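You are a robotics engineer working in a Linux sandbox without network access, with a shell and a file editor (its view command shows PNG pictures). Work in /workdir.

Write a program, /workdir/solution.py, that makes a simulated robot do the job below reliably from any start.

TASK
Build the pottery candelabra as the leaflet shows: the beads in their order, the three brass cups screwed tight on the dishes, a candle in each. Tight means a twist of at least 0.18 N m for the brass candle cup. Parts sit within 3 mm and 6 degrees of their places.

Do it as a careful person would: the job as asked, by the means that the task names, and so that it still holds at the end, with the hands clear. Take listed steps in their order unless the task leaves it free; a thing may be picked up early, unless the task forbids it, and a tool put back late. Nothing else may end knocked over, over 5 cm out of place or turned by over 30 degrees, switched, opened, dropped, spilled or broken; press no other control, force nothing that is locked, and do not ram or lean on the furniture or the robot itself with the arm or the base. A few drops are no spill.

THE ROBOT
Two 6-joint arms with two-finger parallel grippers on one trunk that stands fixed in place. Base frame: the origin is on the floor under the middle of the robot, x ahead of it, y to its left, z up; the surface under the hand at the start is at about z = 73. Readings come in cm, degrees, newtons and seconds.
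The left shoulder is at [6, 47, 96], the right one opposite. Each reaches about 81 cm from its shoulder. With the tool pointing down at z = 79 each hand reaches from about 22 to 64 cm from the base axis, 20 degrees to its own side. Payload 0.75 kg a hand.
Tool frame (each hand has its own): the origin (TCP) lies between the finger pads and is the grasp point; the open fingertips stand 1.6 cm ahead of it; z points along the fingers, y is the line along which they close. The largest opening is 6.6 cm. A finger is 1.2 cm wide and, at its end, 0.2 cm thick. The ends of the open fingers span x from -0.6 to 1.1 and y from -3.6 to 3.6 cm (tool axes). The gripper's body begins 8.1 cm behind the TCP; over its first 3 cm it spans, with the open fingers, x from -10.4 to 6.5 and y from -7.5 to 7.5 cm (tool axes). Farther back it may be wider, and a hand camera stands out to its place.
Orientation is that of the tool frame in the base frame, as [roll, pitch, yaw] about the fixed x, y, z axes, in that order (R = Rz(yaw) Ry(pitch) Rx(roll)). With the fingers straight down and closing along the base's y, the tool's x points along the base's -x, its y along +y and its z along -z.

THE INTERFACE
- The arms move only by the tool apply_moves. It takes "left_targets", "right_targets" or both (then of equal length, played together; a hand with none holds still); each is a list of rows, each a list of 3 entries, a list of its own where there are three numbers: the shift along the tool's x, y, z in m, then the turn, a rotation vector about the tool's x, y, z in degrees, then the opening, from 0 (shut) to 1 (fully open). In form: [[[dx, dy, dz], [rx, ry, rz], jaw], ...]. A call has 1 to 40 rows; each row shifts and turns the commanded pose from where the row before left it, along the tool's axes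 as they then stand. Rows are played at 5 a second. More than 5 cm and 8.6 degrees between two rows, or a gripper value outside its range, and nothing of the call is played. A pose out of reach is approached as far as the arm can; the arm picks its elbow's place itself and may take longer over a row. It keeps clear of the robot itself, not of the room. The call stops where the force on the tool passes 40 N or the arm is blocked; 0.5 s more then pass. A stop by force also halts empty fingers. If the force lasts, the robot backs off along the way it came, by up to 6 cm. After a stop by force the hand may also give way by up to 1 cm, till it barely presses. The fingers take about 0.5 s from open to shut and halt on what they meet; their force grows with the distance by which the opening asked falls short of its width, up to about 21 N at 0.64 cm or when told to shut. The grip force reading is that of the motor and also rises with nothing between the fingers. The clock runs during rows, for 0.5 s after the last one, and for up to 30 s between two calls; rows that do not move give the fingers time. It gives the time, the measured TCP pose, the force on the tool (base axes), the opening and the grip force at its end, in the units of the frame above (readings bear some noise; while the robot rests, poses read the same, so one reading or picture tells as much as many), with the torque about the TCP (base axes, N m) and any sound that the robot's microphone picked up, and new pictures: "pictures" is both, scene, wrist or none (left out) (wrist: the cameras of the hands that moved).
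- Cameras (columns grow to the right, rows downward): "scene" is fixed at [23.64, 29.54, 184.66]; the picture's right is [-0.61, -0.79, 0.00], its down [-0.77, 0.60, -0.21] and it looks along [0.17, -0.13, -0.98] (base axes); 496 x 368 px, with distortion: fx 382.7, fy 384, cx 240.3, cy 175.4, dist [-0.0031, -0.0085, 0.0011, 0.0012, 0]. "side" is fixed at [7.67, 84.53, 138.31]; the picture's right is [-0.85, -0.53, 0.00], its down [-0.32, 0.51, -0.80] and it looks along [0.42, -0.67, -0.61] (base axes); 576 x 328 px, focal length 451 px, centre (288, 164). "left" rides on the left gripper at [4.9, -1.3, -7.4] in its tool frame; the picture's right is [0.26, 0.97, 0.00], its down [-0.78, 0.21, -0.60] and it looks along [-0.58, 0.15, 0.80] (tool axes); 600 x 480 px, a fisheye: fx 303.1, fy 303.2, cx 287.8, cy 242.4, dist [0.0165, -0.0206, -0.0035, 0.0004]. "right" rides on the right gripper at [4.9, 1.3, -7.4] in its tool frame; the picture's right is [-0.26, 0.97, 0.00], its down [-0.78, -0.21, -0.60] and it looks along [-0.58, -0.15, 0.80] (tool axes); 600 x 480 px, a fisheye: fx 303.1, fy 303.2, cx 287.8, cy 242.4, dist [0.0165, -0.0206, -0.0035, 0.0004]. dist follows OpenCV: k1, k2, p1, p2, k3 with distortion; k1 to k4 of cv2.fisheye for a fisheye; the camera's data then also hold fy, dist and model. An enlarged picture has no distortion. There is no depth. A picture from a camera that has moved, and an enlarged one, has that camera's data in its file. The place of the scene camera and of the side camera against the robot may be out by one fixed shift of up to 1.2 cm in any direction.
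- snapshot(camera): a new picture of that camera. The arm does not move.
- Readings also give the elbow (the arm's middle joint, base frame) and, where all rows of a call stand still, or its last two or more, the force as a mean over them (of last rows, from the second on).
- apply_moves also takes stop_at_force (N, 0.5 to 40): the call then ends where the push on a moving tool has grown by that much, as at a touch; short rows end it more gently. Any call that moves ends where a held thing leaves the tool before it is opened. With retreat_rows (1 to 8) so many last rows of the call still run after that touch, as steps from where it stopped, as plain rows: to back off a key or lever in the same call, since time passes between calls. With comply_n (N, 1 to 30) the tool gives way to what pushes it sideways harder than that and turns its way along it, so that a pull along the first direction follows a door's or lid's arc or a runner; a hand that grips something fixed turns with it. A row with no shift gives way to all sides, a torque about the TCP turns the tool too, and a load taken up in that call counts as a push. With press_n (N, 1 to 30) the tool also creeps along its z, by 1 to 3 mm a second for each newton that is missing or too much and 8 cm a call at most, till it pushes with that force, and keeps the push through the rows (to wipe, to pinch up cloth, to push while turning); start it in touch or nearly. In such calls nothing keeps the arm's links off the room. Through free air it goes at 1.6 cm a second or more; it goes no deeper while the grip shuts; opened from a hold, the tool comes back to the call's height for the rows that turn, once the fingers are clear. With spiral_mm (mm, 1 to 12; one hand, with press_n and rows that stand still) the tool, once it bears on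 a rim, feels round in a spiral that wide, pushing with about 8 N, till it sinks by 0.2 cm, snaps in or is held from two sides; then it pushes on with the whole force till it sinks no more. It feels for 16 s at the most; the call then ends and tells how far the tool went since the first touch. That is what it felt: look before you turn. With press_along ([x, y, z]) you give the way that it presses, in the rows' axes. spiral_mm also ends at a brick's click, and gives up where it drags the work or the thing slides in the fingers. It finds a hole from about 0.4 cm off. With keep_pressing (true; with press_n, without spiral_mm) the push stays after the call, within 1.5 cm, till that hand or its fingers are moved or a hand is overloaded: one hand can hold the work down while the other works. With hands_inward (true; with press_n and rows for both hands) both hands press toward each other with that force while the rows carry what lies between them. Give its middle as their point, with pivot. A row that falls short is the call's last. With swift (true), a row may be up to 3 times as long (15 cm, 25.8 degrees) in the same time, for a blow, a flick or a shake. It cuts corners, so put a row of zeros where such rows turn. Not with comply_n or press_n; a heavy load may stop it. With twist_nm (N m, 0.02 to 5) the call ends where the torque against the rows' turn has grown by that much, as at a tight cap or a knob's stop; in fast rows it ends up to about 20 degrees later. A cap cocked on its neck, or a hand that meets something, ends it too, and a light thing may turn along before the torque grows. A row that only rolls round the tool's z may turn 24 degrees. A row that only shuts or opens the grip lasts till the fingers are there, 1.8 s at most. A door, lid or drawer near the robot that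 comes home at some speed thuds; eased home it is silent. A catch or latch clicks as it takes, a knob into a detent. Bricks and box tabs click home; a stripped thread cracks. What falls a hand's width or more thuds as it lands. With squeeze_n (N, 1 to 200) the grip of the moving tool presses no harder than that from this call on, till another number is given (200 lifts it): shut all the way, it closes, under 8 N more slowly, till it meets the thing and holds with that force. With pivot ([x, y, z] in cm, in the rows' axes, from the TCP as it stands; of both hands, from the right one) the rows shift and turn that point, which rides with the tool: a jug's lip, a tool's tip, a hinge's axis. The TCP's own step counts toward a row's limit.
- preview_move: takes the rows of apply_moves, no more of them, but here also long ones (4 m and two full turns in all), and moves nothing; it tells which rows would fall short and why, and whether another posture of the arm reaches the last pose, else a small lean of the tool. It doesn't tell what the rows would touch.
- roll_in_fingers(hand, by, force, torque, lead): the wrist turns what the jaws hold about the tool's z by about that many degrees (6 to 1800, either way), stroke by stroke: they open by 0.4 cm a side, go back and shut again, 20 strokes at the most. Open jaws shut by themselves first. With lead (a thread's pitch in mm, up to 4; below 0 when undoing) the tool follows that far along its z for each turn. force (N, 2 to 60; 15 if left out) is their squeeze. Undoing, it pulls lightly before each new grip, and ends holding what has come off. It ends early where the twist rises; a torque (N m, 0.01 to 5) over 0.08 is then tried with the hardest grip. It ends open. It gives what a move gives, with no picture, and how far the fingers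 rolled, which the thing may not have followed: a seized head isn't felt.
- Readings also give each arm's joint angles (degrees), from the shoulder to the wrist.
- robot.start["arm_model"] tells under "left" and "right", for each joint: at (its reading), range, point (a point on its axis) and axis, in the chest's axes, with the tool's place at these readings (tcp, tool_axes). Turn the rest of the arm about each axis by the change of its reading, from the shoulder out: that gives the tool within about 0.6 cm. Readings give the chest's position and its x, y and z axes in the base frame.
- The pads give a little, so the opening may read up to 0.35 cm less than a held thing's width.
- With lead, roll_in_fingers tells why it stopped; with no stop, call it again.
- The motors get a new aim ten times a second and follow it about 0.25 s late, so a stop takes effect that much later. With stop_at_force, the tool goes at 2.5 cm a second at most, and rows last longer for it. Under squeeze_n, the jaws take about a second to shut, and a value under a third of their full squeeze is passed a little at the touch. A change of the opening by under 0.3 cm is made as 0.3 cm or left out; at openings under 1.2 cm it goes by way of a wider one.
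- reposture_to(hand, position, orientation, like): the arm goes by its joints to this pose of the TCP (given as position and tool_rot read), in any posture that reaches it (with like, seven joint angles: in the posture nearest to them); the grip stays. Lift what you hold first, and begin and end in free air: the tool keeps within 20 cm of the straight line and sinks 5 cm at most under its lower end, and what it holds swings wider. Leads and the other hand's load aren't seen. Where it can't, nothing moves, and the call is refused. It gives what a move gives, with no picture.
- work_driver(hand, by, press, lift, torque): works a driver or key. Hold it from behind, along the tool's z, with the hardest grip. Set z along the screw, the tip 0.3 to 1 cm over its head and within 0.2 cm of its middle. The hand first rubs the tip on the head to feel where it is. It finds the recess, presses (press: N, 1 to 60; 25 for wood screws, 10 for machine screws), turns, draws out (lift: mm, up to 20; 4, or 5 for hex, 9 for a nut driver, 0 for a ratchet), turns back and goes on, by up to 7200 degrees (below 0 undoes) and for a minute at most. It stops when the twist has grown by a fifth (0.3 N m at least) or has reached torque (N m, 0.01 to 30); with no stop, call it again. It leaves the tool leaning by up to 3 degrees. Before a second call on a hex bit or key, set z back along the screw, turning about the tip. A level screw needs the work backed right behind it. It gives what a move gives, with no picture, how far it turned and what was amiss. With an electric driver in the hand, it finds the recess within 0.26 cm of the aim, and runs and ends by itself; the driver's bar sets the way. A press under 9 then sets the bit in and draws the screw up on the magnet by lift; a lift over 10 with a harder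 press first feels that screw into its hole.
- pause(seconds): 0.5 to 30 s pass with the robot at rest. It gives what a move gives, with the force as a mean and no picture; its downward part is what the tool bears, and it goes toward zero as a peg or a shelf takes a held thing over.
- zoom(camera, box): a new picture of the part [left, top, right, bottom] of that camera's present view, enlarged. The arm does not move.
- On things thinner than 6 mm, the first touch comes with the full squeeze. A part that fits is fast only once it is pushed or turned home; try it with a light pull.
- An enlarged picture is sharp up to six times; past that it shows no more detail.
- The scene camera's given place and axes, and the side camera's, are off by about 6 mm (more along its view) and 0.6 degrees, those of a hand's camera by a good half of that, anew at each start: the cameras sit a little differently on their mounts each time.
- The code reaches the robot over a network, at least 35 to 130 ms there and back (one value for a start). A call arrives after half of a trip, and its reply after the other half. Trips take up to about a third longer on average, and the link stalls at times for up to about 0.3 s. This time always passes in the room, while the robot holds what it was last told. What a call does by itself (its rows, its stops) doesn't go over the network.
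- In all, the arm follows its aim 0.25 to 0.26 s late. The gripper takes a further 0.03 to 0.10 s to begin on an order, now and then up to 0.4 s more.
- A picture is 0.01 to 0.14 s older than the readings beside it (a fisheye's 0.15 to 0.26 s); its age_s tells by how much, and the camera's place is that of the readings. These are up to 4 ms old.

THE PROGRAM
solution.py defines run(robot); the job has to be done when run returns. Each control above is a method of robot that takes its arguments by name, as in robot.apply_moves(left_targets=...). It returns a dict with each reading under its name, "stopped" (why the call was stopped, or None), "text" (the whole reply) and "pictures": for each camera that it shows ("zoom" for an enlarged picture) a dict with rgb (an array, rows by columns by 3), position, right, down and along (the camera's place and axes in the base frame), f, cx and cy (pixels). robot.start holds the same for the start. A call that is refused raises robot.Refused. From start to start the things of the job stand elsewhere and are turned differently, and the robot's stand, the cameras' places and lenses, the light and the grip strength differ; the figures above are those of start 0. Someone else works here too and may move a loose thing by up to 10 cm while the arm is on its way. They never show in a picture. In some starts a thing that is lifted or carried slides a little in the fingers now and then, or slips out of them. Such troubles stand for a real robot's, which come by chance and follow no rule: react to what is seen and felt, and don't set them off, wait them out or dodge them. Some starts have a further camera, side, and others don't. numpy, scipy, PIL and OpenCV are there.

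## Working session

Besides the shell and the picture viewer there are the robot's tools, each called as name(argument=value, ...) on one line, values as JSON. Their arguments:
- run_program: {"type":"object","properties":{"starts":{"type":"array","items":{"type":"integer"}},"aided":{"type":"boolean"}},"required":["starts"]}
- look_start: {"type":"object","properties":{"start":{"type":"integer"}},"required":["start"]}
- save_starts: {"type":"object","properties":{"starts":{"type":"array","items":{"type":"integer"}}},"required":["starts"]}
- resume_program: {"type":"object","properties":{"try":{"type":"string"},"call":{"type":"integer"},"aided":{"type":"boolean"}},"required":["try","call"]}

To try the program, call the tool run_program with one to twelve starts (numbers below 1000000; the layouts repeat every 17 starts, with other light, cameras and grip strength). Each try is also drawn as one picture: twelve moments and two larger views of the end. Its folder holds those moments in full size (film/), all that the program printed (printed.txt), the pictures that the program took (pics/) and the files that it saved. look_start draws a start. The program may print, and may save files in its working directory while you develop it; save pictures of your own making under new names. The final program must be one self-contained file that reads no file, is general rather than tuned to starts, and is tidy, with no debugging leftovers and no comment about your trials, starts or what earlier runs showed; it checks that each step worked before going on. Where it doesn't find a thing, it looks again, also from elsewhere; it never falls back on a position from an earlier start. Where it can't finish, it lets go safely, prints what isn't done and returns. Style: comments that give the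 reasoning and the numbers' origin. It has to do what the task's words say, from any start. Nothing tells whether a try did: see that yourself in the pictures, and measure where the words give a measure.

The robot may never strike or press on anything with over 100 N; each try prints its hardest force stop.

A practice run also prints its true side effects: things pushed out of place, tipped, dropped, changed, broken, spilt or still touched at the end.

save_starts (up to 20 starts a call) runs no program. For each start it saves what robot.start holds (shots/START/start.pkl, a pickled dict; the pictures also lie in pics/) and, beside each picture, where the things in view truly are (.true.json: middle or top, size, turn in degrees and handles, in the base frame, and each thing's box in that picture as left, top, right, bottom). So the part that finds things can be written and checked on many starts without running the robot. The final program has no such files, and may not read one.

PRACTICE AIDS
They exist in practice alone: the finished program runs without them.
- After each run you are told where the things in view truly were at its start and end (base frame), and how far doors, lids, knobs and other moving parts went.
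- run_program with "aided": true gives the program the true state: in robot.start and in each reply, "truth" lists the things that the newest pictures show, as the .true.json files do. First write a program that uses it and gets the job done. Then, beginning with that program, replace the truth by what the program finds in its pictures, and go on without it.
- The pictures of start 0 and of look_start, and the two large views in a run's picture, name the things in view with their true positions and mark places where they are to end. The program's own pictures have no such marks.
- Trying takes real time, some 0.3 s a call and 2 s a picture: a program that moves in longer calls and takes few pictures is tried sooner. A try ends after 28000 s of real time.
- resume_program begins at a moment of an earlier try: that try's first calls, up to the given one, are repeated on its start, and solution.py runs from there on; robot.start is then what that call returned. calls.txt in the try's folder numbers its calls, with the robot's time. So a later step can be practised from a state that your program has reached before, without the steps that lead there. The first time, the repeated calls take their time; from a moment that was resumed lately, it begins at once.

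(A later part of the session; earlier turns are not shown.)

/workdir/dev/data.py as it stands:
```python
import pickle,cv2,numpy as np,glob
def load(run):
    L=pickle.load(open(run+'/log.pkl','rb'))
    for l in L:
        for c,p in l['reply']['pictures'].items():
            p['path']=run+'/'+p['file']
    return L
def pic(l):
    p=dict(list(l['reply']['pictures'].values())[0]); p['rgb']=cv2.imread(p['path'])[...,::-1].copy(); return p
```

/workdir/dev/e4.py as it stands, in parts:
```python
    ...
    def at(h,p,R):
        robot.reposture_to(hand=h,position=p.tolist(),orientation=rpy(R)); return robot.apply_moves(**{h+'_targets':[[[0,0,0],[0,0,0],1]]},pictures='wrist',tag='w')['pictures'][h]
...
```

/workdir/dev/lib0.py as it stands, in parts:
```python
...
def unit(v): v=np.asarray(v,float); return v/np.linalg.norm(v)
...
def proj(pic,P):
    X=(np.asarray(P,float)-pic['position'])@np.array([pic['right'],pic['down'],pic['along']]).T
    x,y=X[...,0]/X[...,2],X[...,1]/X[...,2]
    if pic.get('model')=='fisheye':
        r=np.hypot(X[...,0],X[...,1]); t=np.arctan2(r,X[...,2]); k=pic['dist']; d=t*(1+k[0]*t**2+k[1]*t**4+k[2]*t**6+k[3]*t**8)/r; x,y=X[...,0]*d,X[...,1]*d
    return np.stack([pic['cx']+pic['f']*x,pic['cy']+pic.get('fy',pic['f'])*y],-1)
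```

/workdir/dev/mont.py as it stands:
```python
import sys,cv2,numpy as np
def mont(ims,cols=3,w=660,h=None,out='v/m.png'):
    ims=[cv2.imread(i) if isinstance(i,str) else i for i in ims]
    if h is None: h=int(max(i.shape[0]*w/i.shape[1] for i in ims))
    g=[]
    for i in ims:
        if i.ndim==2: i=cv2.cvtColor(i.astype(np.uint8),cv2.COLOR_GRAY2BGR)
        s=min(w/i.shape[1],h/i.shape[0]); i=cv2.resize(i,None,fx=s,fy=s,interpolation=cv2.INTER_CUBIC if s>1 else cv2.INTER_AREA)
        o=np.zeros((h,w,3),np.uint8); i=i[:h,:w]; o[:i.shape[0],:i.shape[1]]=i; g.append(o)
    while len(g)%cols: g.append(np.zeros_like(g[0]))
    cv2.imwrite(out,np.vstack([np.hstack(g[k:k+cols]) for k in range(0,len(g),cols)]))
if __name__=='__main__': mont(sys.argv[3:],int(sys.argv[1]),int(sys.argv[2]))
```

View /workdir/v/m.png

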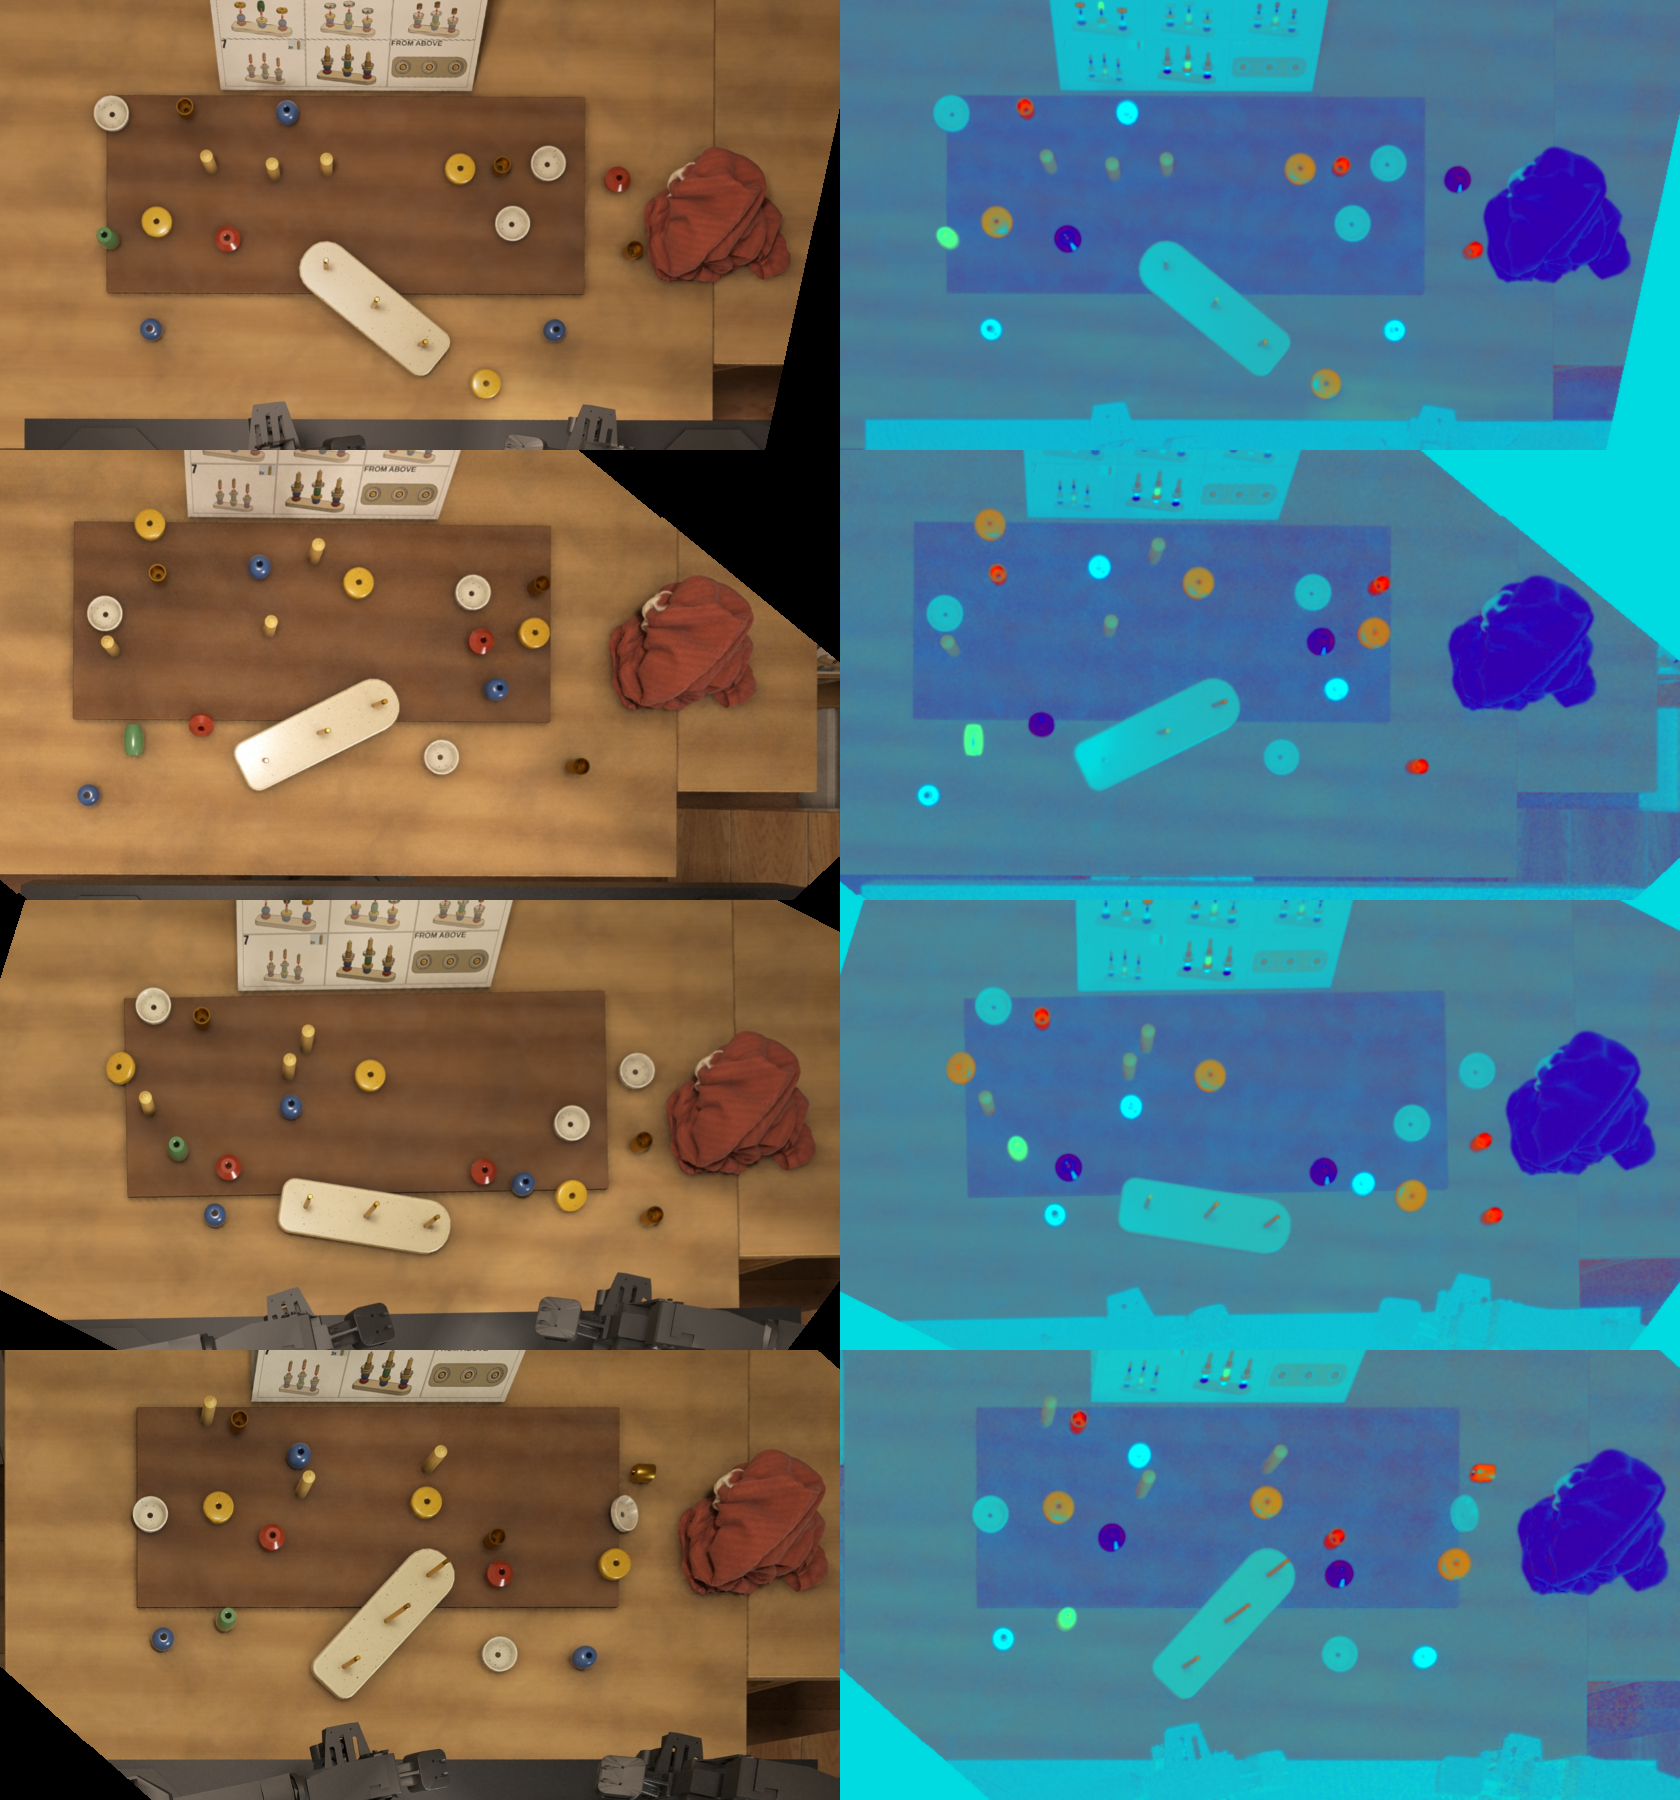

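```bash
cd /workdir; cat > dev/t2.py <<'E'
exec(open('dev/lib0.py').read()); import sys; sys.path.insert(0,'dev')
from data import *
L=load('runs/006_start13'); Z=[l for l in L if l['tag']=='basescene']
def bp(p,uv,z):
    d=p['along']+p['right']*(uv[0]-p['cx'])/p['f']+p['down']*(uv[1]-p['cy'])/p['f']; return p['position']+d*(z-p['position'][2])/d[2]
p=pic(Z[0])
F=np.array([bp(p,uv,75.9) for uv in ((107,170),(246,193),(382,216))]); print(F,np.linalg.norm(np.diff(F,axis=0),axis=1))
for z in (84.2,86.8): print([bp(p,uv,z) for uv in ((102,128),(247,139),(393,177))])
# outline in the base's frame
u=unit(F[0]-F[2]); v=np.cross([0,0,1],u)
from mont import mont
outs=[]
for l in (Z[1],Z[3]):
    q=pic(l); K=40; s=1 if l is Z[3] else -1
    X,Y=np.meshgrid(s*10+np.arange(-6*K,6*K)/K,np.arange(-6*K,6*K)/K)
    P=F[1]+X[...,None]*u+Y[...,None]*v; uv=proj(q,P).astype(np.float32)
    im=cv2.remap(q['rgb'],uv[...,0],uv[...,1],cv2.INTER_CUBIC)[...,::-1].copy()
    im[::K,::4]=0; im[::4,::K]=0; outs.append(im)
for l in L:
    if l['tag'] in ('sidecup','sidecandle','sidedish','sidediamond','sidedisc','sidebarrel'):
        q=pic(l); cx,cy={'cup':(390,232),'candle':(295,180),'dish':(300,175),'diamond':(300,178),'disc':(297,177),'barrel':(300,178)}[l['tag'][4:]]
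        outs.append(cv2.resize(q['rgb'][cy-96:cy+96,cx-96:cx+96,::-1],(480,480),interpolation=cv2.INTER_CUBIC))
mont(outs,4,480)
# colour statistics on scene tiles
for run in sorted(glob.glob('runs/005_*')):
    L=load(run); q=pic([l for l in L if l['tag']=='full'][0]); l=np.log(q['rgb']+8.); a=l[...,0]-l[...,1]; b=l[...,1]-l[...,2]
    o=[]
    for P in ([28,20,73],[50,3,73.9],[80,-40,73]):
        x,y=proj(q,P).astype(int); o+=[np.median(c[y-4:y+4,x-4:x+4]) for c in (a,b,l[...,1])]
    print(run,np.array(o))
E
python3 dev/t2.py
```

```text
[[38.16 10.36 75.9 ]
 [46.37  3.98 75.9 ]
 [54.31 -2.24 75.9 ]] [10.4  10.09]
[array([38.34, 10.33, 84.2 ]), array([46.75,  4.97, 84.2 ]), array([54.21, -2.1 , 84.2 ])]
[array([38.03,  9.34, 86.8 ]), array([46.22,  4.12, 86.8 ]), array([53.48, -2.76, 86.8 ])]
runs/005_start17 [0.27 0.47 5.05 0.36 0.39 4.65 0.34 0.52 4.74]
runs/005_start22 [0.29 0.47 5.08 0.36 0.37 4.63  nan  nan  nan]
runs/005_start26 [0.24 0.47 5.12 0.34 0.39 4.67 0.29 0.49 4.95]
runs/005_start29 [0.26 0.49 4.98 0.14 0.28 5.05 0.3  0.51 4.84]
runs/005_start30 [0.24 0.45 5.08 0.05 0.14 5.38 0.3  0.48 4.89]
runs/005_start32 [0.27 0.45 4.97 0.04 0.15 5.48 0.26 0.47 5.11]
numpy/_core/fromnumeric.py:3860: RuntimeWarning: Mean of empty slice.
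  return _methods._mean(a, axis=axis, dtype=dtype,
numpy/_core/_methods.py:144: RuntimeWarning: invalid value encountered in scalar divide
  ret = ret.dtype.type(ret / rcount)
```

View /workdir/v/m.png

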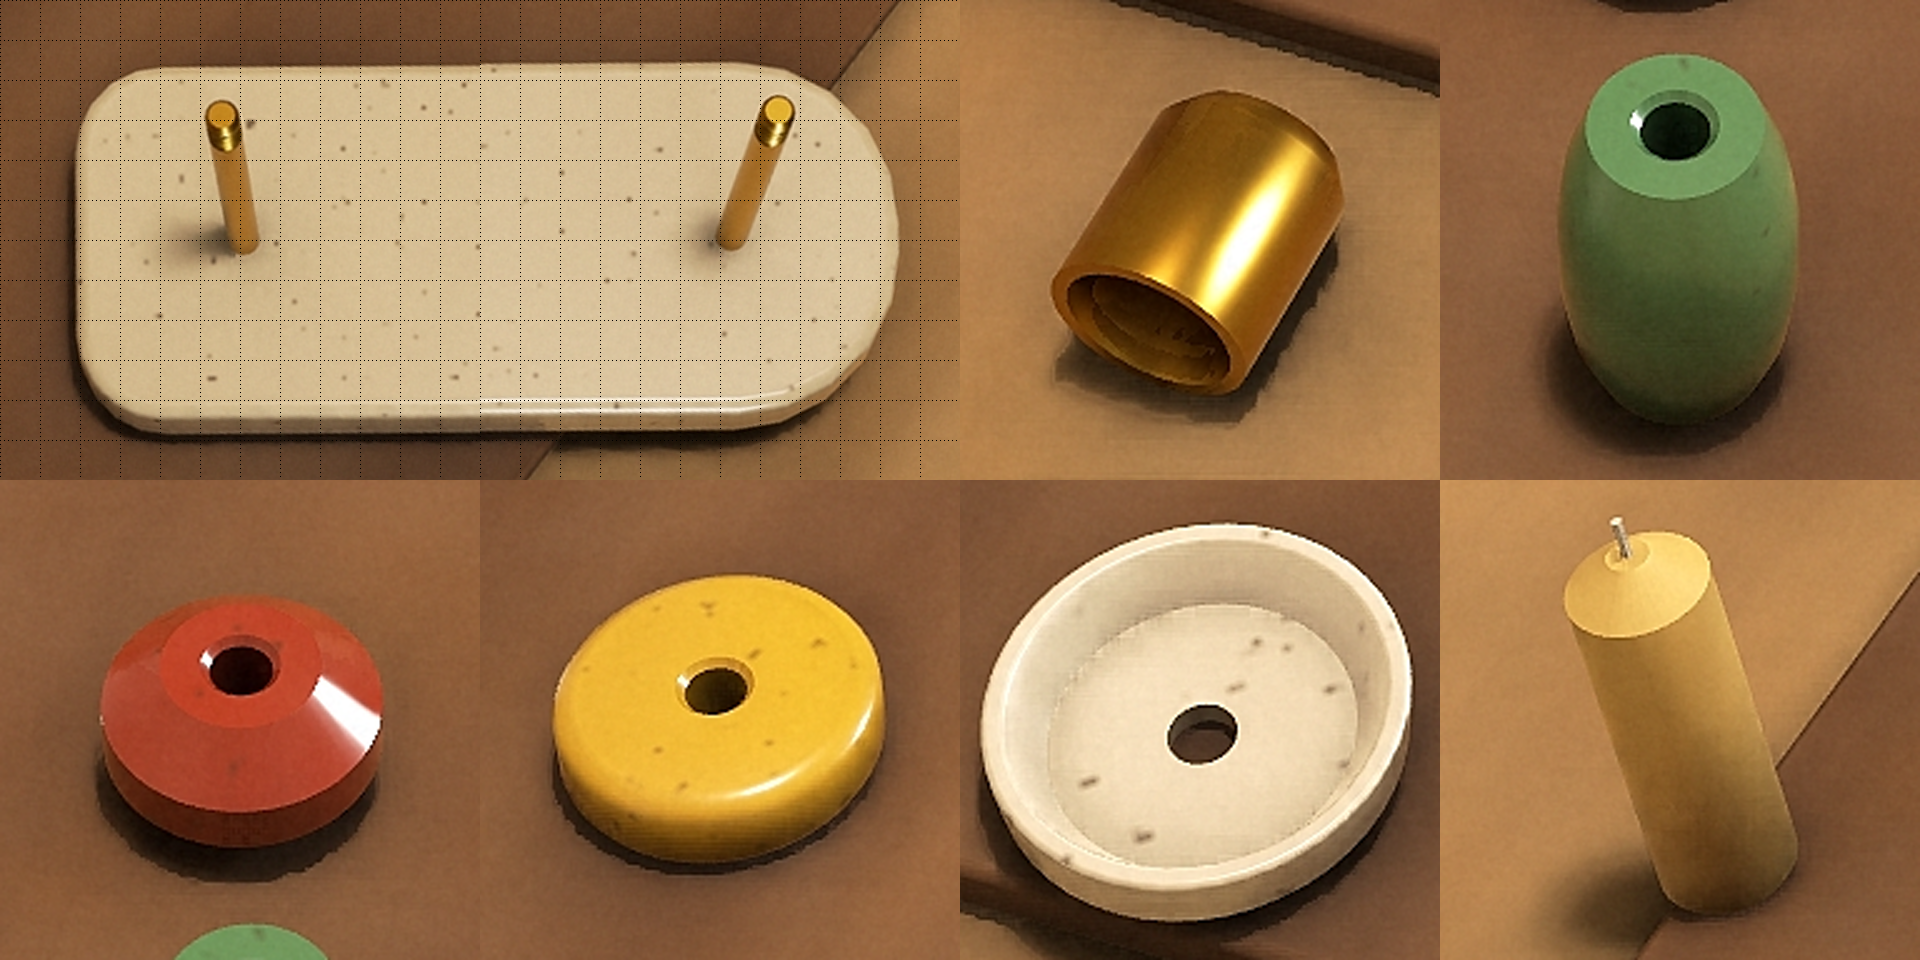

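```bash
cd /workdir; cat > dev/vis0.py <<'E'
import numpy as np, cv2
from scipy.spatial.transform import Rotation
UP=np.array([0.,0,1])
def unit(v):
    v=np.asarray(v,float); return v/np.maximum(np.linalg.norm(v,axis=-1,keepdims=True),1e-12)
def turn(v): return Rotation.from_rotvec(np.array(v,float),degrees=True).as_matrix()
def frame(z,x=(1.,0.13,0.07)):
    z=unit(z); y=unit(np.cross(z,x)); return np.c_[np.cross(y,z),y,z]
class View:
    def __init__(s,pic,eye=None,axes=None):
        s.rgb=pic['rgb']; s.eye=np.array(pic['position'] if eye is None else eye,float)
        s.axes=np.array([pic['right'],pic['down'],pic['along']]) if axes is None else axes
        s.f=np.array([pic['f'],pic.get('fy',pic['f'])]); s.c=np.array([pic['cx'],pic['cy']])+s.OFF
        s.fish=np.array(pic['dist']) if pic.get('model')=='fisheye' else None
        s.smooth=cv2.GaussianBlur(s.rgb.astype(np.float32),(0,0),0.7)
    OFF=-0.5
    def project(s,P):
        X=(P-s.eye)@s.axes.T
        if s.fish is None: return s.c+s.f*X[...,:2]/np.maximum(X[...,2:],1e-3)
        r=np.maximum(np.linalg.norm(X[...,:2],axis=-1,keepdims=True),1e-9); t=np.arctan2(r,X[...,2:]); tt=np.minimum(t,1.3)**2
        return s.c+s.f*X[...,:2]/r*t*(1+tt*(s.fish[0]+tt*(s.fish[1]+tt*(s.fish[2]+tt*s.fish[3]))))
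    def inside(s,uv,m=3):
        H,W=s.rgb.shape[:2]; ok=(uv[...,0]>m)&(uv[...,1]>m)&(uv[...,0]<W-1-m)&(uv[...,1]<H-1-m)
        if s.fish is not None: ok&=np.linalg.norm(uv-s.c,axis=-1)<315-m
        return ok
def resample(P,step):
    Q=np.vstack([P,P[:1]]); d=np.r_[0,np.cumsum(np.linalg.norm(np.diff(Q,axis=0),axis=1))]
    t=np.arange(step/2,d[-1],step); at=lambda t:np.stack([np.interp(t%d[-1],d,Q[:,k]) for k in range(3)],-1)
    return at(t),unit(at(t+step*.3)-at(t-step*.3))
def hull(cloud,eye,axis=None):
    F=frame(cloud.mean(0)-eye if axis is None else axis); X=(cloud-eye)@F
    return cloud[cv2.convexHull((X[:,:2]/X[:,2:]).astype(np.float32)*1000,returnPoints=False)[:,0]]
CIRC=np.stack([np.cos(np.arange(64)*np.pi/32),np.sin(np.arange(64)*np.pi/32),np.zeros(64)],-1)
class Solid:
    def __init__(s,outer,inner,rings):
        s.outer=np.array(outer,float); s.rings=rings; s.r=s.outer[:,0].max(); s.h=np.abs(s.outer[:,1]).max(); s.size=np.hypot(s.r,s.h)
        s.cloud=np.vstack([CIRC*r+UP*z for r,z in outer])
        s.map=np.zeros((int(s.h*200)+3,int(s.r*100)+3),np.uint8)
        cv2.fillPoly(s.map,[np.round((np.array(list(outer)+list(inner))+[0,s.h+.01])*100).astype(np.int32)],1)
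    def loops(s,eye): return [hull(s.cloud,eye)]+[CIRC*r+UP*z for r,z in s.rings]
    def hides(s,P,eye,skip=0.06):
        d=eye-P; L=np.linalg.norm(d,axis=1); d=d/L[:,None]
        a=np.maximum((d[:,:2]**2).sum(1),1e-9); b=-(P[:,:2]*d[:,:2]).sum(1)/a; w=b*b-((P[:,:2]**2).sum(1)-s.r**2)/a
        dz=np.where(np.abs(d[:,2])<1e-6,1e-6,d[:,2]); z0,z1=(-s.h-P[:,2])/dz,(s.h-P[:,2])/dz; rt=np.sqrt(np.maximum(w,0))
        t0=np.maximum(np.maximum(b-rt,np.minimum(z0,z1)),skip); t1=np.minimum(np.minimum(b+rt,np.maximum(z0,z1)),L)
        k=np.flatnonzero((w>0)&(t1>t0)); out=np.zeros(len(P),bool)
        X=P[k,None]+d[k,None]*(t0[k,None]+(t1-t0)[k,None]*np.linspace(.02,.98,20))[...,None]
        i=np.clip(((X[...,2]+s.h+.01)*100+.5).astype(int),0,s.map.shape[0]-1); j=np.minimum((np.hypot(X[...,0],X[...,1])*100+.5).astype(int),s.map.shape[1]-1)
        out[k]=s.map[i,j].any(1); return out
class Plate:
    def __init__(s,a=14.2,b=14.2,w=4.4,rc=2.2,t=1.8,e=.25,e2=.25):
        def outline(inset,z):
            out=[]
            for cx,cy,r,a0,a1,n in ((a-w,0,w,-90,90,13),(-b+rc,w-rc,rc,90,180,7),(-b+rc,rc-w,rc,180,270,7)):
                an=np.radians(np.linspace(a0,a1,n)); out.append(np.c_[cx+(r-inset)*np.cos(an),cy+(r-inset)*np.sin(an),np.full(n,z)])
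            return np.vstack(out)
        s.cloud=np.vstack([outline(e,0),outline(e*.3,-e*.3),outline(0,-e),outline(0,-t+e2),outline(e2,-t)])
    def loops(s,eye): return [hull(s.cloud,eye,-UP)]
    def hides(s,P,eye,skip=0): return np.zeros(len(P),bool)
def contour(model,eye,step):
    """model: list of (solid, offset). -> points, tangents, loop ids"""
    Ps,Ts,Is=[],[],[]
    for i,(sol,off) in enumerate(model):
        for j,loop in enumerate(sol.loops(eye-off)):
            P,T=resample(loop,step if j==0 else min(step,0.15))
            if j: k=~sol.hides(P,eye-off); P,T=P[k],T[k]
            Ps.append(P+off); Ts.append(T); Is.append(np.full(len(P),i*20+j))
    P,T,I=np.vstack(Ps),np.vstack(Ts),np.concatenate(Is); ok=np.ones(len(P),bool)
    if len(model)>1:
        for i,(sol,off) in enumerate(model): ok&=~(sol.hides(P-off,eye-off)&(I//20!=i))
    return P[ok],T[ok],I[ok]
def edges(view,uv,n,sigma):
    L=int(np.ceil(2.5*sigma))+2; s=np.arange(-L,L+1.); t=n[:,::-1]*[1,-1]
    G=(uv[:,None,None]+n[:,None,None]*s[None,:,None,None]+t[:,None,None]*np.array([-1.5,0,1.5])[None,None,:,None]).astype(np.float32).reshape(len(uv),-1,2)
    C=cv2.remap(view.smooth,G[...,0],G[...,1],cv2.INTER_LINEAR,borderMode=cv2.BORDER_REPLICATE).reshape(len(uv),-1,3,3).mean(2)
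    g=np.linalg.norm((C[:,2:]-C[:,:-2])/(C.mean(1,keepdims=True)+25),axis=-1)
    a,b,c=g[:,:-2],g[:,1:-1],g[:,2:]; pk=(b>=a)&(b>c); off=s[2:-2]+np.where(pk,.5*(a-c)/np.minimum(a-2*b+c,-1e-9),0)
    st=b*b/(b*b+0.07**2); sc=pk*st*(1+b)*np.exp(-.5*(off/sigma)**2); k=sc.argmax(1); i=np.arange(len(uv))
    return off[i,k],(st*pk)[i,k]
def fit(view,model,p,R,sigmas=(8,5,3,2,1.5,1.5),spread=(2,2,2,15,15,15),step=.2,hide=None):
    p0,R0=p.copy(),R.copy(); W=np.diag(1/np.array(spread,float)**2)
    for sg in sigmas:
        P,T,I=contour(model,(view.eye-p)@R,step); X=P@R.T+p; uv=view.project(X); ok=view.inside(uv)
        if hide is not None: ok&=~hide(X,uv)
        if ok.sum()<8: return p,R,0,None
        X,uv,T,I=X[ok],uv[ok],T[ok]@R.T,I[ok]
        D=np.stack([(view.project(X+e*.01)-uv)/.01 for e in np.eye(3)],-1); n=unit(np.einsum('nij,nj->ni',D,T))[:,::-1]*[1,-1]
        r,st=edges(view,uv,n,sg); Jt=np.einsum('ni,nij->nj',n,D); J=np.c_[Jt,np.cross(X-p,Jt)*np.pi/180]
        e0=np.r_[p0-p,Rotation.from_matrix(R0@R.T).as_rotvec(degrees=True)]; d=np.zeros(6)
        for c in (sg,sg*.6,sg*.4):
            w=st/(1+((r-J@d)/c)**2)**2/(sg*sg*.5); H=(J.T*w)@J+W; d=np.linalg.solve(H,(J.T*w)@r+W@e0)
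        p=p+d[:3]; R=turn(d[3:])@R
    res=r-J@d; good=st*np.exp(-.5*(res/1.0)**2)
    return p,R,good.mean(),dict(uv=uv,e=uv+n*r[:,None],good=good,I=I,H=H,res=res,n=n)
def draw(view,info,im=None):
    im=view.rgb[...,::-1].copy() if im is None else im
    for q,g in zip(info['uv'],info['good']): cv2.circle(im,(int(q[0]*16),int(q[1]*16)),12,(0,255,0) if g>.35 else (255,0,255),-1,cv2.LINE_AA,4)
    return im
def bore(h,r=.46,c=.14): return [(r+c,h),(r,h-c),(r,c-h),(r+c,-h)]
def bead(outer,extra=(),r=.46,c=.14):
    h=outer[-1][1]; rings=[(r+c,h),(r,h-c)]+list(extra)
    return Solid(outer,bore(h,r,c),rings+[(a,-b) for a,b in rings])
def mk(kind,P):
    if kind=='diamond': rt,zb,r,c=P; return bead([(rt,-1.2),(2.1,-zb),(2.1,zb),(rt,1.2)],[(rt,1.2),(2.1,zb)],r,c)
    if kind=='ball': rt,r,c=P; z=np.linspace(-1.6,1.6,15); return bead(list(zip(np.sqrt(1.9**2-(1.9**2-rt**2)*(z/1.6)**2),z)),[],r,c)
    if kind=='barrel': rt,r,c=P; z=np.linspace(-2.5,2.5,11); return bead(list(zip(1.65-(1.65-rt)*(z/2.5)**2,z)),[(rt,2.5)],r,c)
    if kind=='disc':
        e,r,c=P; a=np.radians([0,22.5,45,67.5,90]); top=list(zip(2.5-e+e*np.cos(a),.7-e+e*np.sin(a))); return bead([(x,-z) for x,z in top[::-1]]+top,[],r,c)
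    if kind=='drip':
        rb,zw,ro,ri,rf,zf,r=P
        return Solid([(rb,-.65),(2.9,zw),(2.9,.65-ro),(2.9-ro,.65)],[(ri,.65),(rf,zf),(r,zf),(r,-.65)],[(ri,.65),(rf,zf),(r,zf)])
    if kind=='beeswax':
        zs,zt,rt=P; return Solid([(.95,-3.4),(1,-3.3),(1,zs),(rt,zt)],[(0,zt),(0,-3.4)],[(1,zs)])
    if kind=='cup':
        R,h,c,rm,ri,dm=P; return Solid([(R-c,-h),(R,c-h),(R,h)],[(rm,h),(ri,h-dm),(ri,-.4),(.4,-.4),(.4,-h)],[(R,h),(rm,h),(ri,h-dm)])
def mkbase(P):
    a,b,w,rc,t,e,e2,x0,x2,h0,h1,r,c=P
    rod=lambda h:Solid([(r,-h/2),(r,h/2-c),(r-c,h/2)],[(0,h/2),(0,-h/2)],[(r-c,h/2)])
    return [(Plate(a,b,w,rc,t,e,e2),np.zeros(3)),(rod(h0),np.array([-x0,0,h0/2])),(rod(h1),np.array([0,0,h1/2])),(rod(h0),np.array([x2,0,h0/2]))]
PAR=dict(diamond=[1.15,.4,.46,.14],ball=[1.025,.46,.14],barrel=[1.2,.46,.14],disc=[.35,.46,.14],drip=[2.3,.2,.06,2.6,2.1,-.3,.46],beeswax=[2.4,2.8,.3],cup=[1.35,1.5,.25,1.17,1.02,.35],base=[14.2,14.2,4.4,2.2,1.8,.25,.25,10,10,8.5,11.1,.4,.1])
def model(kind,P=None):
    P=PAR[kind] if P is None else P
    return mkbase(P) if kind=='base' else [(mk(kind,P),np.zeros(3))]
def search(view,model,p,R,rad,scales=(1,),top=3,step=.25):
    """oriented-gradient template search over picture shifts"""
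    if not hasattr(view,'G'):
        S=cv2.GaussianBlur(view.smooth,(0,0),1.2); N=cv2.GaussianBlur(view.smooth,(0,0),5)+25
        gx,gy=cv2.Sobel(S,cv2.CV_32F,1,0)/N/4,cv2.Sobel(S,cv2.CV_32F,0,1)/N/4; view.G=[]
        for a in np.arange(8)*np.pi/8:
            g=np.linalg.norm(gx*np.cos(a)+gy*np.sin(a),axis=-1); o=np.linalg.norm(-gx*np.sin(a)+gy*np.cos(a),axis=-1); g=np.maximum(g-o,0)
            view.G.append(np.pad(cv2.GaussianBlur(cv2.dilate(g/(g+.08),np.ones((3,3))),(0,0),1.5),400))
    out=[]
    for sc in scales:
        q=view.eye+(p-view.eye)*sc; P,T,I=contour(model,(view.eye-q)@R,step); X=P@R.T+q; uv=view.project(X); ok=view.inside(uv,-50)
        t=view.project(X+T@R.T*.01)-uv; k=np.round((np.arctan2(t[:,1],t[:,0])+np.pi/2)/(np.pi/8)).astype(int)%8; A=0
        for (x,y),j in zip(np.round(uv[ok]).astype(int)+400,k[ok]): A=A+view.G[j][y-rad:y+rad+1:2,x-rad:x+rad+1:2]
        A=A/ok.sum()
        for _ in range(top):
            y,x=np.unravel_index(A.argmax(),A.shape); u0=view.project(q); F=frame(q-view.eye)[:,:2]; z=q.copy(); dist=np.linalg.norm(q-view.eye)
            for it in range(4):
                u=view.project(z); D=np.stack([(view.project(z+e*.01)-u)/.01 for e in F.T],-1); z=z+F@np.linalg.solve(D,u0+np.array([x,y])*2-rad-u); z=view.eye+unit(z-view.eye)*dist
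            out.append((A[y,x],z)); A[max(0,y-5):y+6,max(0,x-5):x+6]=0
    return sorted(out,key=lambda o:-o[0])
E
cat > dev/t3.py <<'E'
import sys; sys.path.insert(0,'dev')
from vis0 import *; from data import *; from mont import mont; import time
np.set_printoptions(precision=3,suppress=True,linewidth=200)
obs=[]; ims=[]
for run in sorted(glob.glob('runs/005_*'))+['runs/006_start13']:
    L=load(run); T=[l for l in L if l['tag']=='full'][0]['reply']['truth']
    for l in L:
        if l['call']!='zoom' or l['tag']=='tile' or l['tag'].startswith('base'): continue
        kind=l['tag']; side=kind.startswith('side')
        kind=kind[4:] if side else kind[1:] if kind[0]=='w' else kind; kind={'dish':'drip','candle':'beeswax'}.get(kind,kind)
        v=View(pic(l))
        if kind=='cup': continue
        c=[t for t in T if t['name'].startswith(kind)]; t=min(c,key=lambda t:np.linalg.norm(v.project(np.array(t['centre']))-(np.array(v.rgb.shape[1::-1])/2+[0,0 if side else 40]))+(0 if side else 20*np.linalg.norm(t['centre']-v.eye)))
        if t['tilt'] not in (0,180): continue
        p=np.array(t['centre']); m=model(kind); best=None
        for s,q in search(v,m,p,np.eye(3),90,(1,) if side else (.92,.96,1,1.04,1.08),1)[:3]:
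            r=fit(v,m,q,np.eye(3),step=.1,spread=(1,1,1,5,5,5) if not side else (.5,.5,.5,.7,.7,.7))
            if best is None or r[2]>best[2]: best=r
        if best[3] is None: continue
        obs.append((kind,l,best[0],best[1],best[2],p,side))
        u=v.project(best[0]).astype(int); im=np.pad(draw(v,best[3]),((200,200),(200,200),(0,0))); im=im[u[1]+200-130:u[1]+200+130,u[0]+70:u[0]+330].copy()
        cv2.putText(im,'%.2f %.1f'%(best[2],np.degrees(np.arccos(best[1][2,2]))),(5,20),0,.6,(255,255,255),2); ims.append(im)
pickle.dump(obs,open('dev/obs.pkl','wb'))
mont(ims,9,220)
E
time python3 dev/t3.py
```

```text
real	0m16.371s
user	0m15.039s
sys	0m1.322s
```

View /workdir/v/m.png

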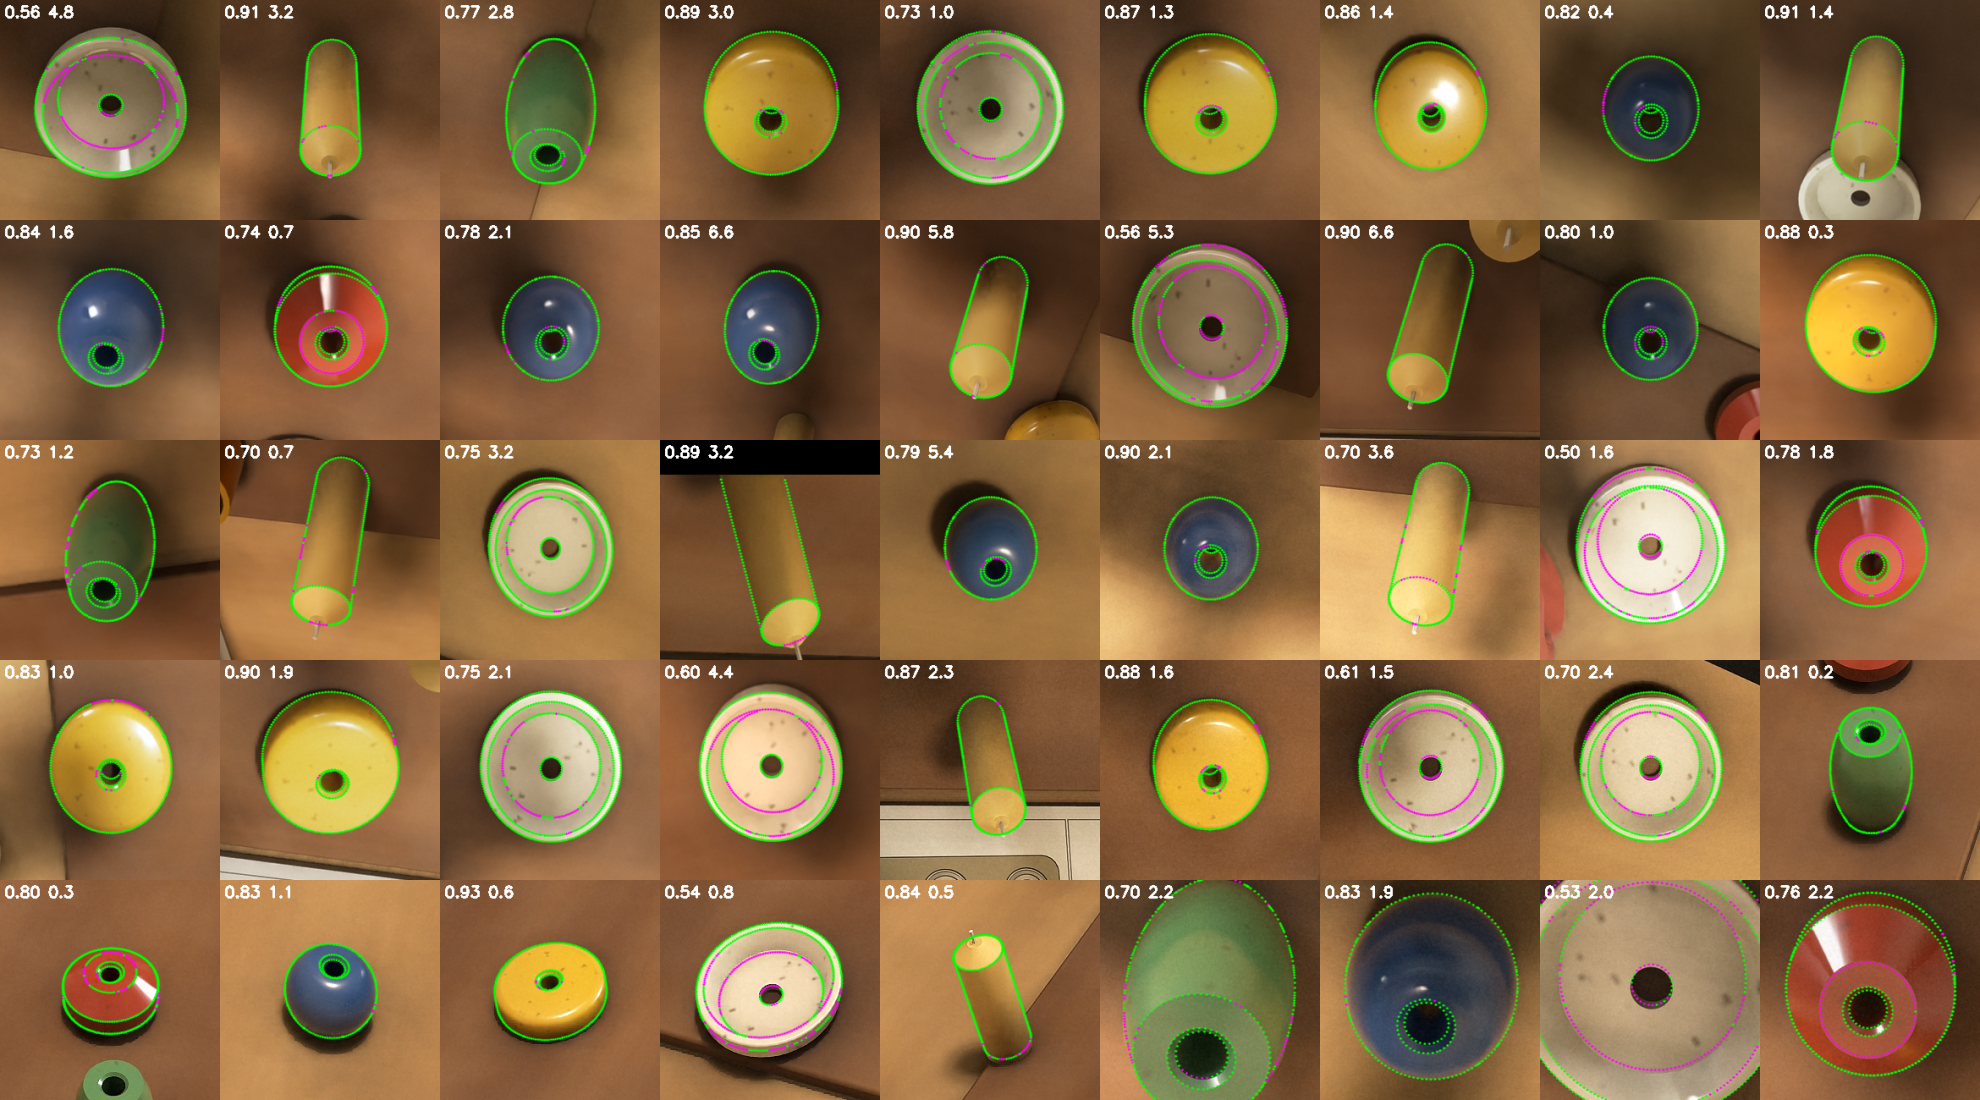

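```bash
cd /workdir; cat > dev/refine.py <<'E'
import sys; sys.path.insert(0,'dev')
from vis0 import *; from data import *; from mont import mont
from scipy.spatial import cKDTree
np.set_printoptions(precision=3,suppress=True,linewidth=200)
def resid(v,m,p,R,E,I,n):
    out=np.zeros(len(E)); eye=(v.eye-p)@R
    for i,(sol,off) in enumerate(m):
        for j,loop in enumerate(sol.loops(eye-off)):
            k=I==i*20+j
            if not k.any(): continue
            P,T=resample(loop,.02); X=(P+off)@R.T+p; uv=v.project(X); idx=cKDTree(uv).query(E[k])[1]
            t=unit(v.project(X[idx]+T[idx]@R.T*.01)-uv[idx]); out[k]=((E[k]-uv[idx])*t[:,::-1]*[1,-1]).sum(1)
    return out
def refine(kind,O,P,iters=(4,3,2,1.5,1.5),prior=.1,step=.1):
    P=np.array(P,float); P0=P.copy()
    for sg in iters:
        H=np.eye(len(P))/prior**2; g=(P0-P)/prior**2; m=model(kind,P); ms=[model(kind,P+e*.02) for e in np.eye(len(P))]; sc=[]
        for o in O:
            v=o['v']; p,R,s,info=fit(v,m,o['p'],o['R'],(sg*1.5,sg,sg),spread=o['spread'],step=step,hide=o.get('hide')); o['p'],o['R'],o['s'],o['info']=p,R,s,info; sc.append(s)
            E,I,n=info['e'],info['I'],info['n']; r=resid(v,m,p,R,E,I,n); w=(info['good']>0)*np.minimum(1,info['good']/np.maximum(np.exp(-.5*info['res']**2),1e-9))/(1+(r/(sg*.5))**2)**2
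            J=[(r-resid(v,m,p+e*.02,R,E,I,n))/.02 for e in np.eye(3)]+[(r-resid(v,m,p,turn(e*.3)@R,E,I,n))/.3 for e in np.eye(3)]+[(r-resid(v,mm,p,R,E,I,n))/.02 for mm in ms]
            J=np.array(J).T; A=(J.T*w)@J; b=(J.T*w)@r; A[:6,:6]+=np.diag(1/np.array(o['spread'])**2.); K=A[6:,:6]@np.linalg.inv(A[:6,:6])
            H+=A[6:,6:]-K@A[:6,6:]; g+=b[6:]-K@b[:6]
        P=P+np.linalg.solve(H,g)
    print(kind,len(O),P,'score %.2f'%np.mean(sc),'sd',np.sqrt(np.diag(np.linalg.inv(H))))
    return P
if __name__=='__main__':
    obs=pickle.load(open('dev/obs.pkl','rb')); ims=[]
    PAR['drip']=[2.65,.2,.06,2.6,2.1,-.4,.46]; PAR['diamond'][0]=1.05
    for kind in ['drip','diamond','ball','barrel','disc','beeswax']:
        O=[dict(v=View(pic(o[1])),p=o[2],R=np.eye(3),spread=(.5,.5,.5,.5,.5,.5) if o[6] else (1,1,1,5,5,5),t=o[5]) for o in obs if o[0]==kind]
        refine(kind,O,PAR[kind],(6,4,3,2,1.5,1.5))
        if kind=='drip':
            for o in O:
                v=o['v'];u=v.project(o['p']).astype(int); im=np.pad(draw(v,o['info']),((200,200),(200,200),(0,0))); ims.append(im[u[1]+70:u[1]+330,u[0]+70:u[0]+330].copy())
    mont(ims,6,260)
E
time python3 dev/refine.py
```

```text
drip 11 [ 2.675  0.133  0.019  2.615  2.11  -0.112  0.471] score 0.74 sd [0.003 0.012 0.006 0.002 0.002 0.005 0.002]
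diamond 4 [1.199 0.396 0.47  0.124] score 0.88 sd [0.002 0.003 0.003 0.003]
ball 9 [1.12  0.478 0.125] score 0.84 sd [0.01  0.002 0.003]
barrel 4 [1.178 0.464 0.122] score 0.78 sd [0.002 0.002 0.003]
disc 8 [0.33  0.472 0.124] score 0.89 sd [0.011 0.002 0.003]
beeswax 9 [2.68 2.8  0.3 ] score 0.87 sd [0.023 0.1   0.1  ]
real	0m12.109s
user	0m12.148s
sys	0m0.144s
```

View /workdir/v/m.png

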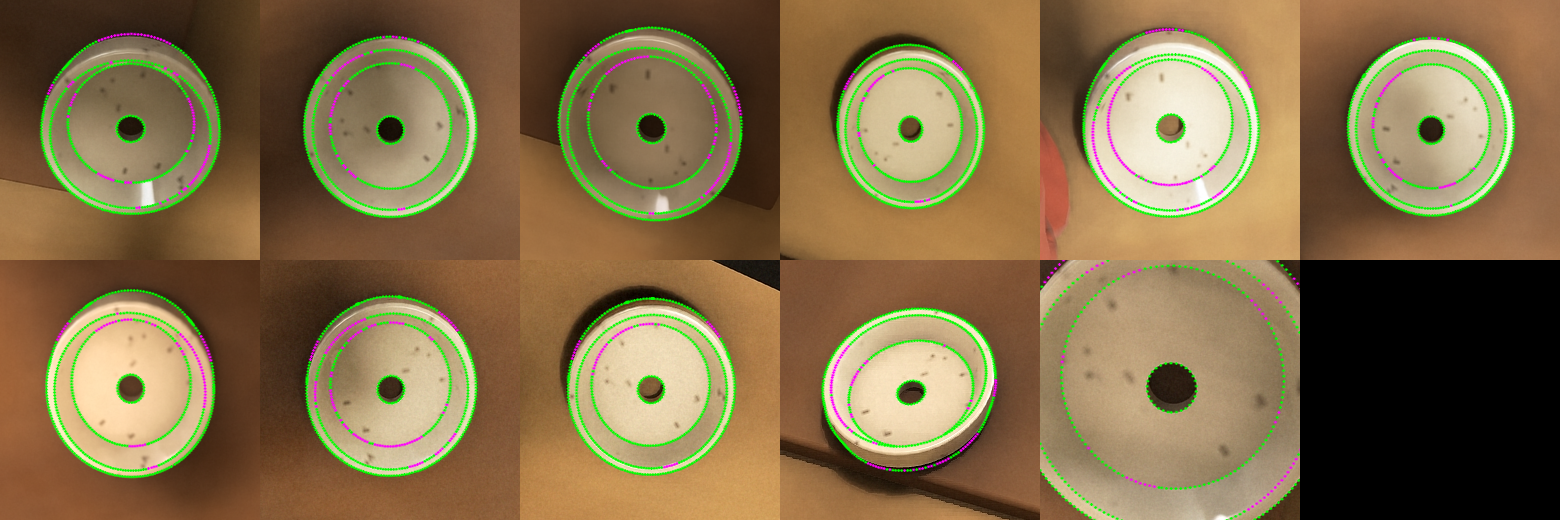

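```bash
cd /workdir; python3 - <<'E'
import re
s=open('dev/vis0.py').read()
s=re.sub(r"PAR=dict\(.*\n","PAR=dict(diamond=[1.2,.4,.47,.125],ball=[1.1,.47,.125],barrel=[1.18,.47,.125],disc=[.33,.47,.125],drip=[2.0,0,.04,2.61,2.1,-.12,.47],beeswax=[2.65,3.0,.3],cup=[1.35,1.5,.25,1.17,1.02,.35],base=[14.2,14.2,4.4,2.2,1.8,.25,.25,10,10,8.5,11.1,.4,.1])\n",s)
open('dev/vis0.py','w').write(s)
E
cat > dev/t4.py <<'E'
import sys; sys.path.insert(0,'dev')
from refine import *
obs=pickle.load(open('dev/obs.pkl','rb')); ims=[]
O=[dict(v=View(pic(o[1])),p=o[2],R=np.eye(3),spread=(.5,.5,.5,.5,.5,.5) if o[6] else (1,1,1,5,5,5),t=o[5]) for o in obs if o[0]=='drip']
refine('drip',O,PAR['drip'],(4,3,2,1.5,1.5))
def crop(o,w=130):
    v=o['v'];u=v.project(o['p']).astype(int); im=np.pad(draw(v,o['info']),((200,200),(200,200),(0,0))); return im[u[1]+200-w:u[1]+200+w,u[0]+200-w:u[0]+200+w].copy()
ims+=[crop(O[i]) for i in (0,4,9)]
# cups
def bp(v,uv,z):
    d=np.r_[(np.array(uv)-v.c)/v.f,1]@v.axes; return v.eye+d*(z-v.eye[2])/d[2]
O=[]
def addcup(path_run,name,uv,z,axes,sp):
    L=load(path_run); l=[l for l in L if any(name in p['file'] for p in l['reply']['pictures'].values())][0]; v=View(pic(l)); best=None
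    for ax in axes:
        R=frame(ax); m=model('cup')
        for s,q in search(v,m,bp(v,uv,z),R,20,(.94,1,1.06) if sp>1 else (1,),1):
            r=fit(v,m,q,R,step=.1,spread=(sp,sp,sp,10,10,10))
            if best is None or r[2]>best[2]: best=r
    print(name,best[2],best[0],best[1][:,2]); O.append(dict(v=v,p=best[0],R=best[1],spread=(sp/3,sp/3,sp/3,5,5,5)))
ly=[[np.cos(a),np.sin(a),0] for a in np.arange(24)*np.pi/12]
addcup('runs/006_start13','sidecup',(390,232),74.35,ly,.3)
addcup('runs/006_start13','zoom_wcup',(380,100),74.35,ly,1.5)
addcup('runs/004_start0','026_zoom_cup',(303,375),75.4,[UP],1.5)
addcup('runs/004_start0','zoom_z3',(178,72),75.4,[UP],.3)
addcup('runs/002_start0' if 0 else 'runs/004_start0','zoom_z2',(78,154),75.4,[UP],.3)
P=refine('cup',O,PAR['cup'],(4,3,2,1.5,1.5),prior=.05); ims+=[crop(o,90) for o in O]
mont(ims,8,240,out='v/m2.png')
# base
O=[]; L=load('runs/006_start13'); t=[l for l in L if l['tag']=='full'][0]['reply']['truth'][0]; m=model('base')
for l in L:
    if l['tag'].startswith('base'):
        v=View(pic(l)); R=turn([0,0,t['yaw']]); p=np.array(t['centre'][:2]+[75.7])
        r=max((fit(v,m,q,R,spread=(.3,.3,.3,.5,.5,.5)) for s,q in search(v,m,p,R,40,(1,),2,.5)),key=lambda r:r[2]); O.append(dict(v=v,p=r[0],R=r[1],spread=(.1,.1,.1,.3,.3,.3)))
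P=refine('base',O,PAR['base'],(4,3,2,1.5,1.5),prior=.1,step=.15); print([o['p'] for o in O])
mont([draw(o['v'],o['info']) for o in O],4,480)
E
time python3 dev/t4.py
```

```text
drip 11 [ 2.    -0.023 -0.029  2.639  2.128 -0.097  0.475] score 0.74 sd [0.1   0.012 0.003 0.003 0.002 0.004 0.002]
sidecup 0.6812048613818648 [63.413 44.139 74.583] [-0.037  0.999  0.013]
zoom_wcup 0.7165951271325469 [64.127 43.443 73.672] [-0.023  0.999  0.038]
026_zoom_cup 0.7855104689191585 [68.531 36.997 75.634] [-0.01   0.033  0.999]
zoom_z3 0.7056658196374026 [67.479 36.649 75.219] [-0.111 -0.028  0.993]
zoom_z2 0.7789377097645732 [ 58.486 -15.541  75.241] [-0.091  0.029  0.995]
cup 5 [1.362 1.473 0.303 1.147 1.06  0.398] score 0.77 sd [0.004 0.005 0.015 0.006 0.02  0.018]
base 8 [14.371 14.232  4.384  2.144  1.819  0.297  0.244 10.058 10.053  8.381 11.008  0.387  0.096] score 0.93 sd [0.011 0.011 0.006 0.02  0.07  0.021 0.07  0.006 0.006 0.016 0.018 0.001 0.004]
[array([46.177,  3.953, 76.479]), array([46.216,  3.997, 76.352]), array([46.201,  4.008, 76.361]), array([46.188,  3.955, 76.488]), array([46.12 ,  3.482, 75.468]), array([46.15 ,  3.383, 75.395]), array([46.131,  3.449, 75.443]), array([46.125,  3.51 , 75.502])]
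real	0m17.699s
user	0m16.317s
sys	0m1.512s
```

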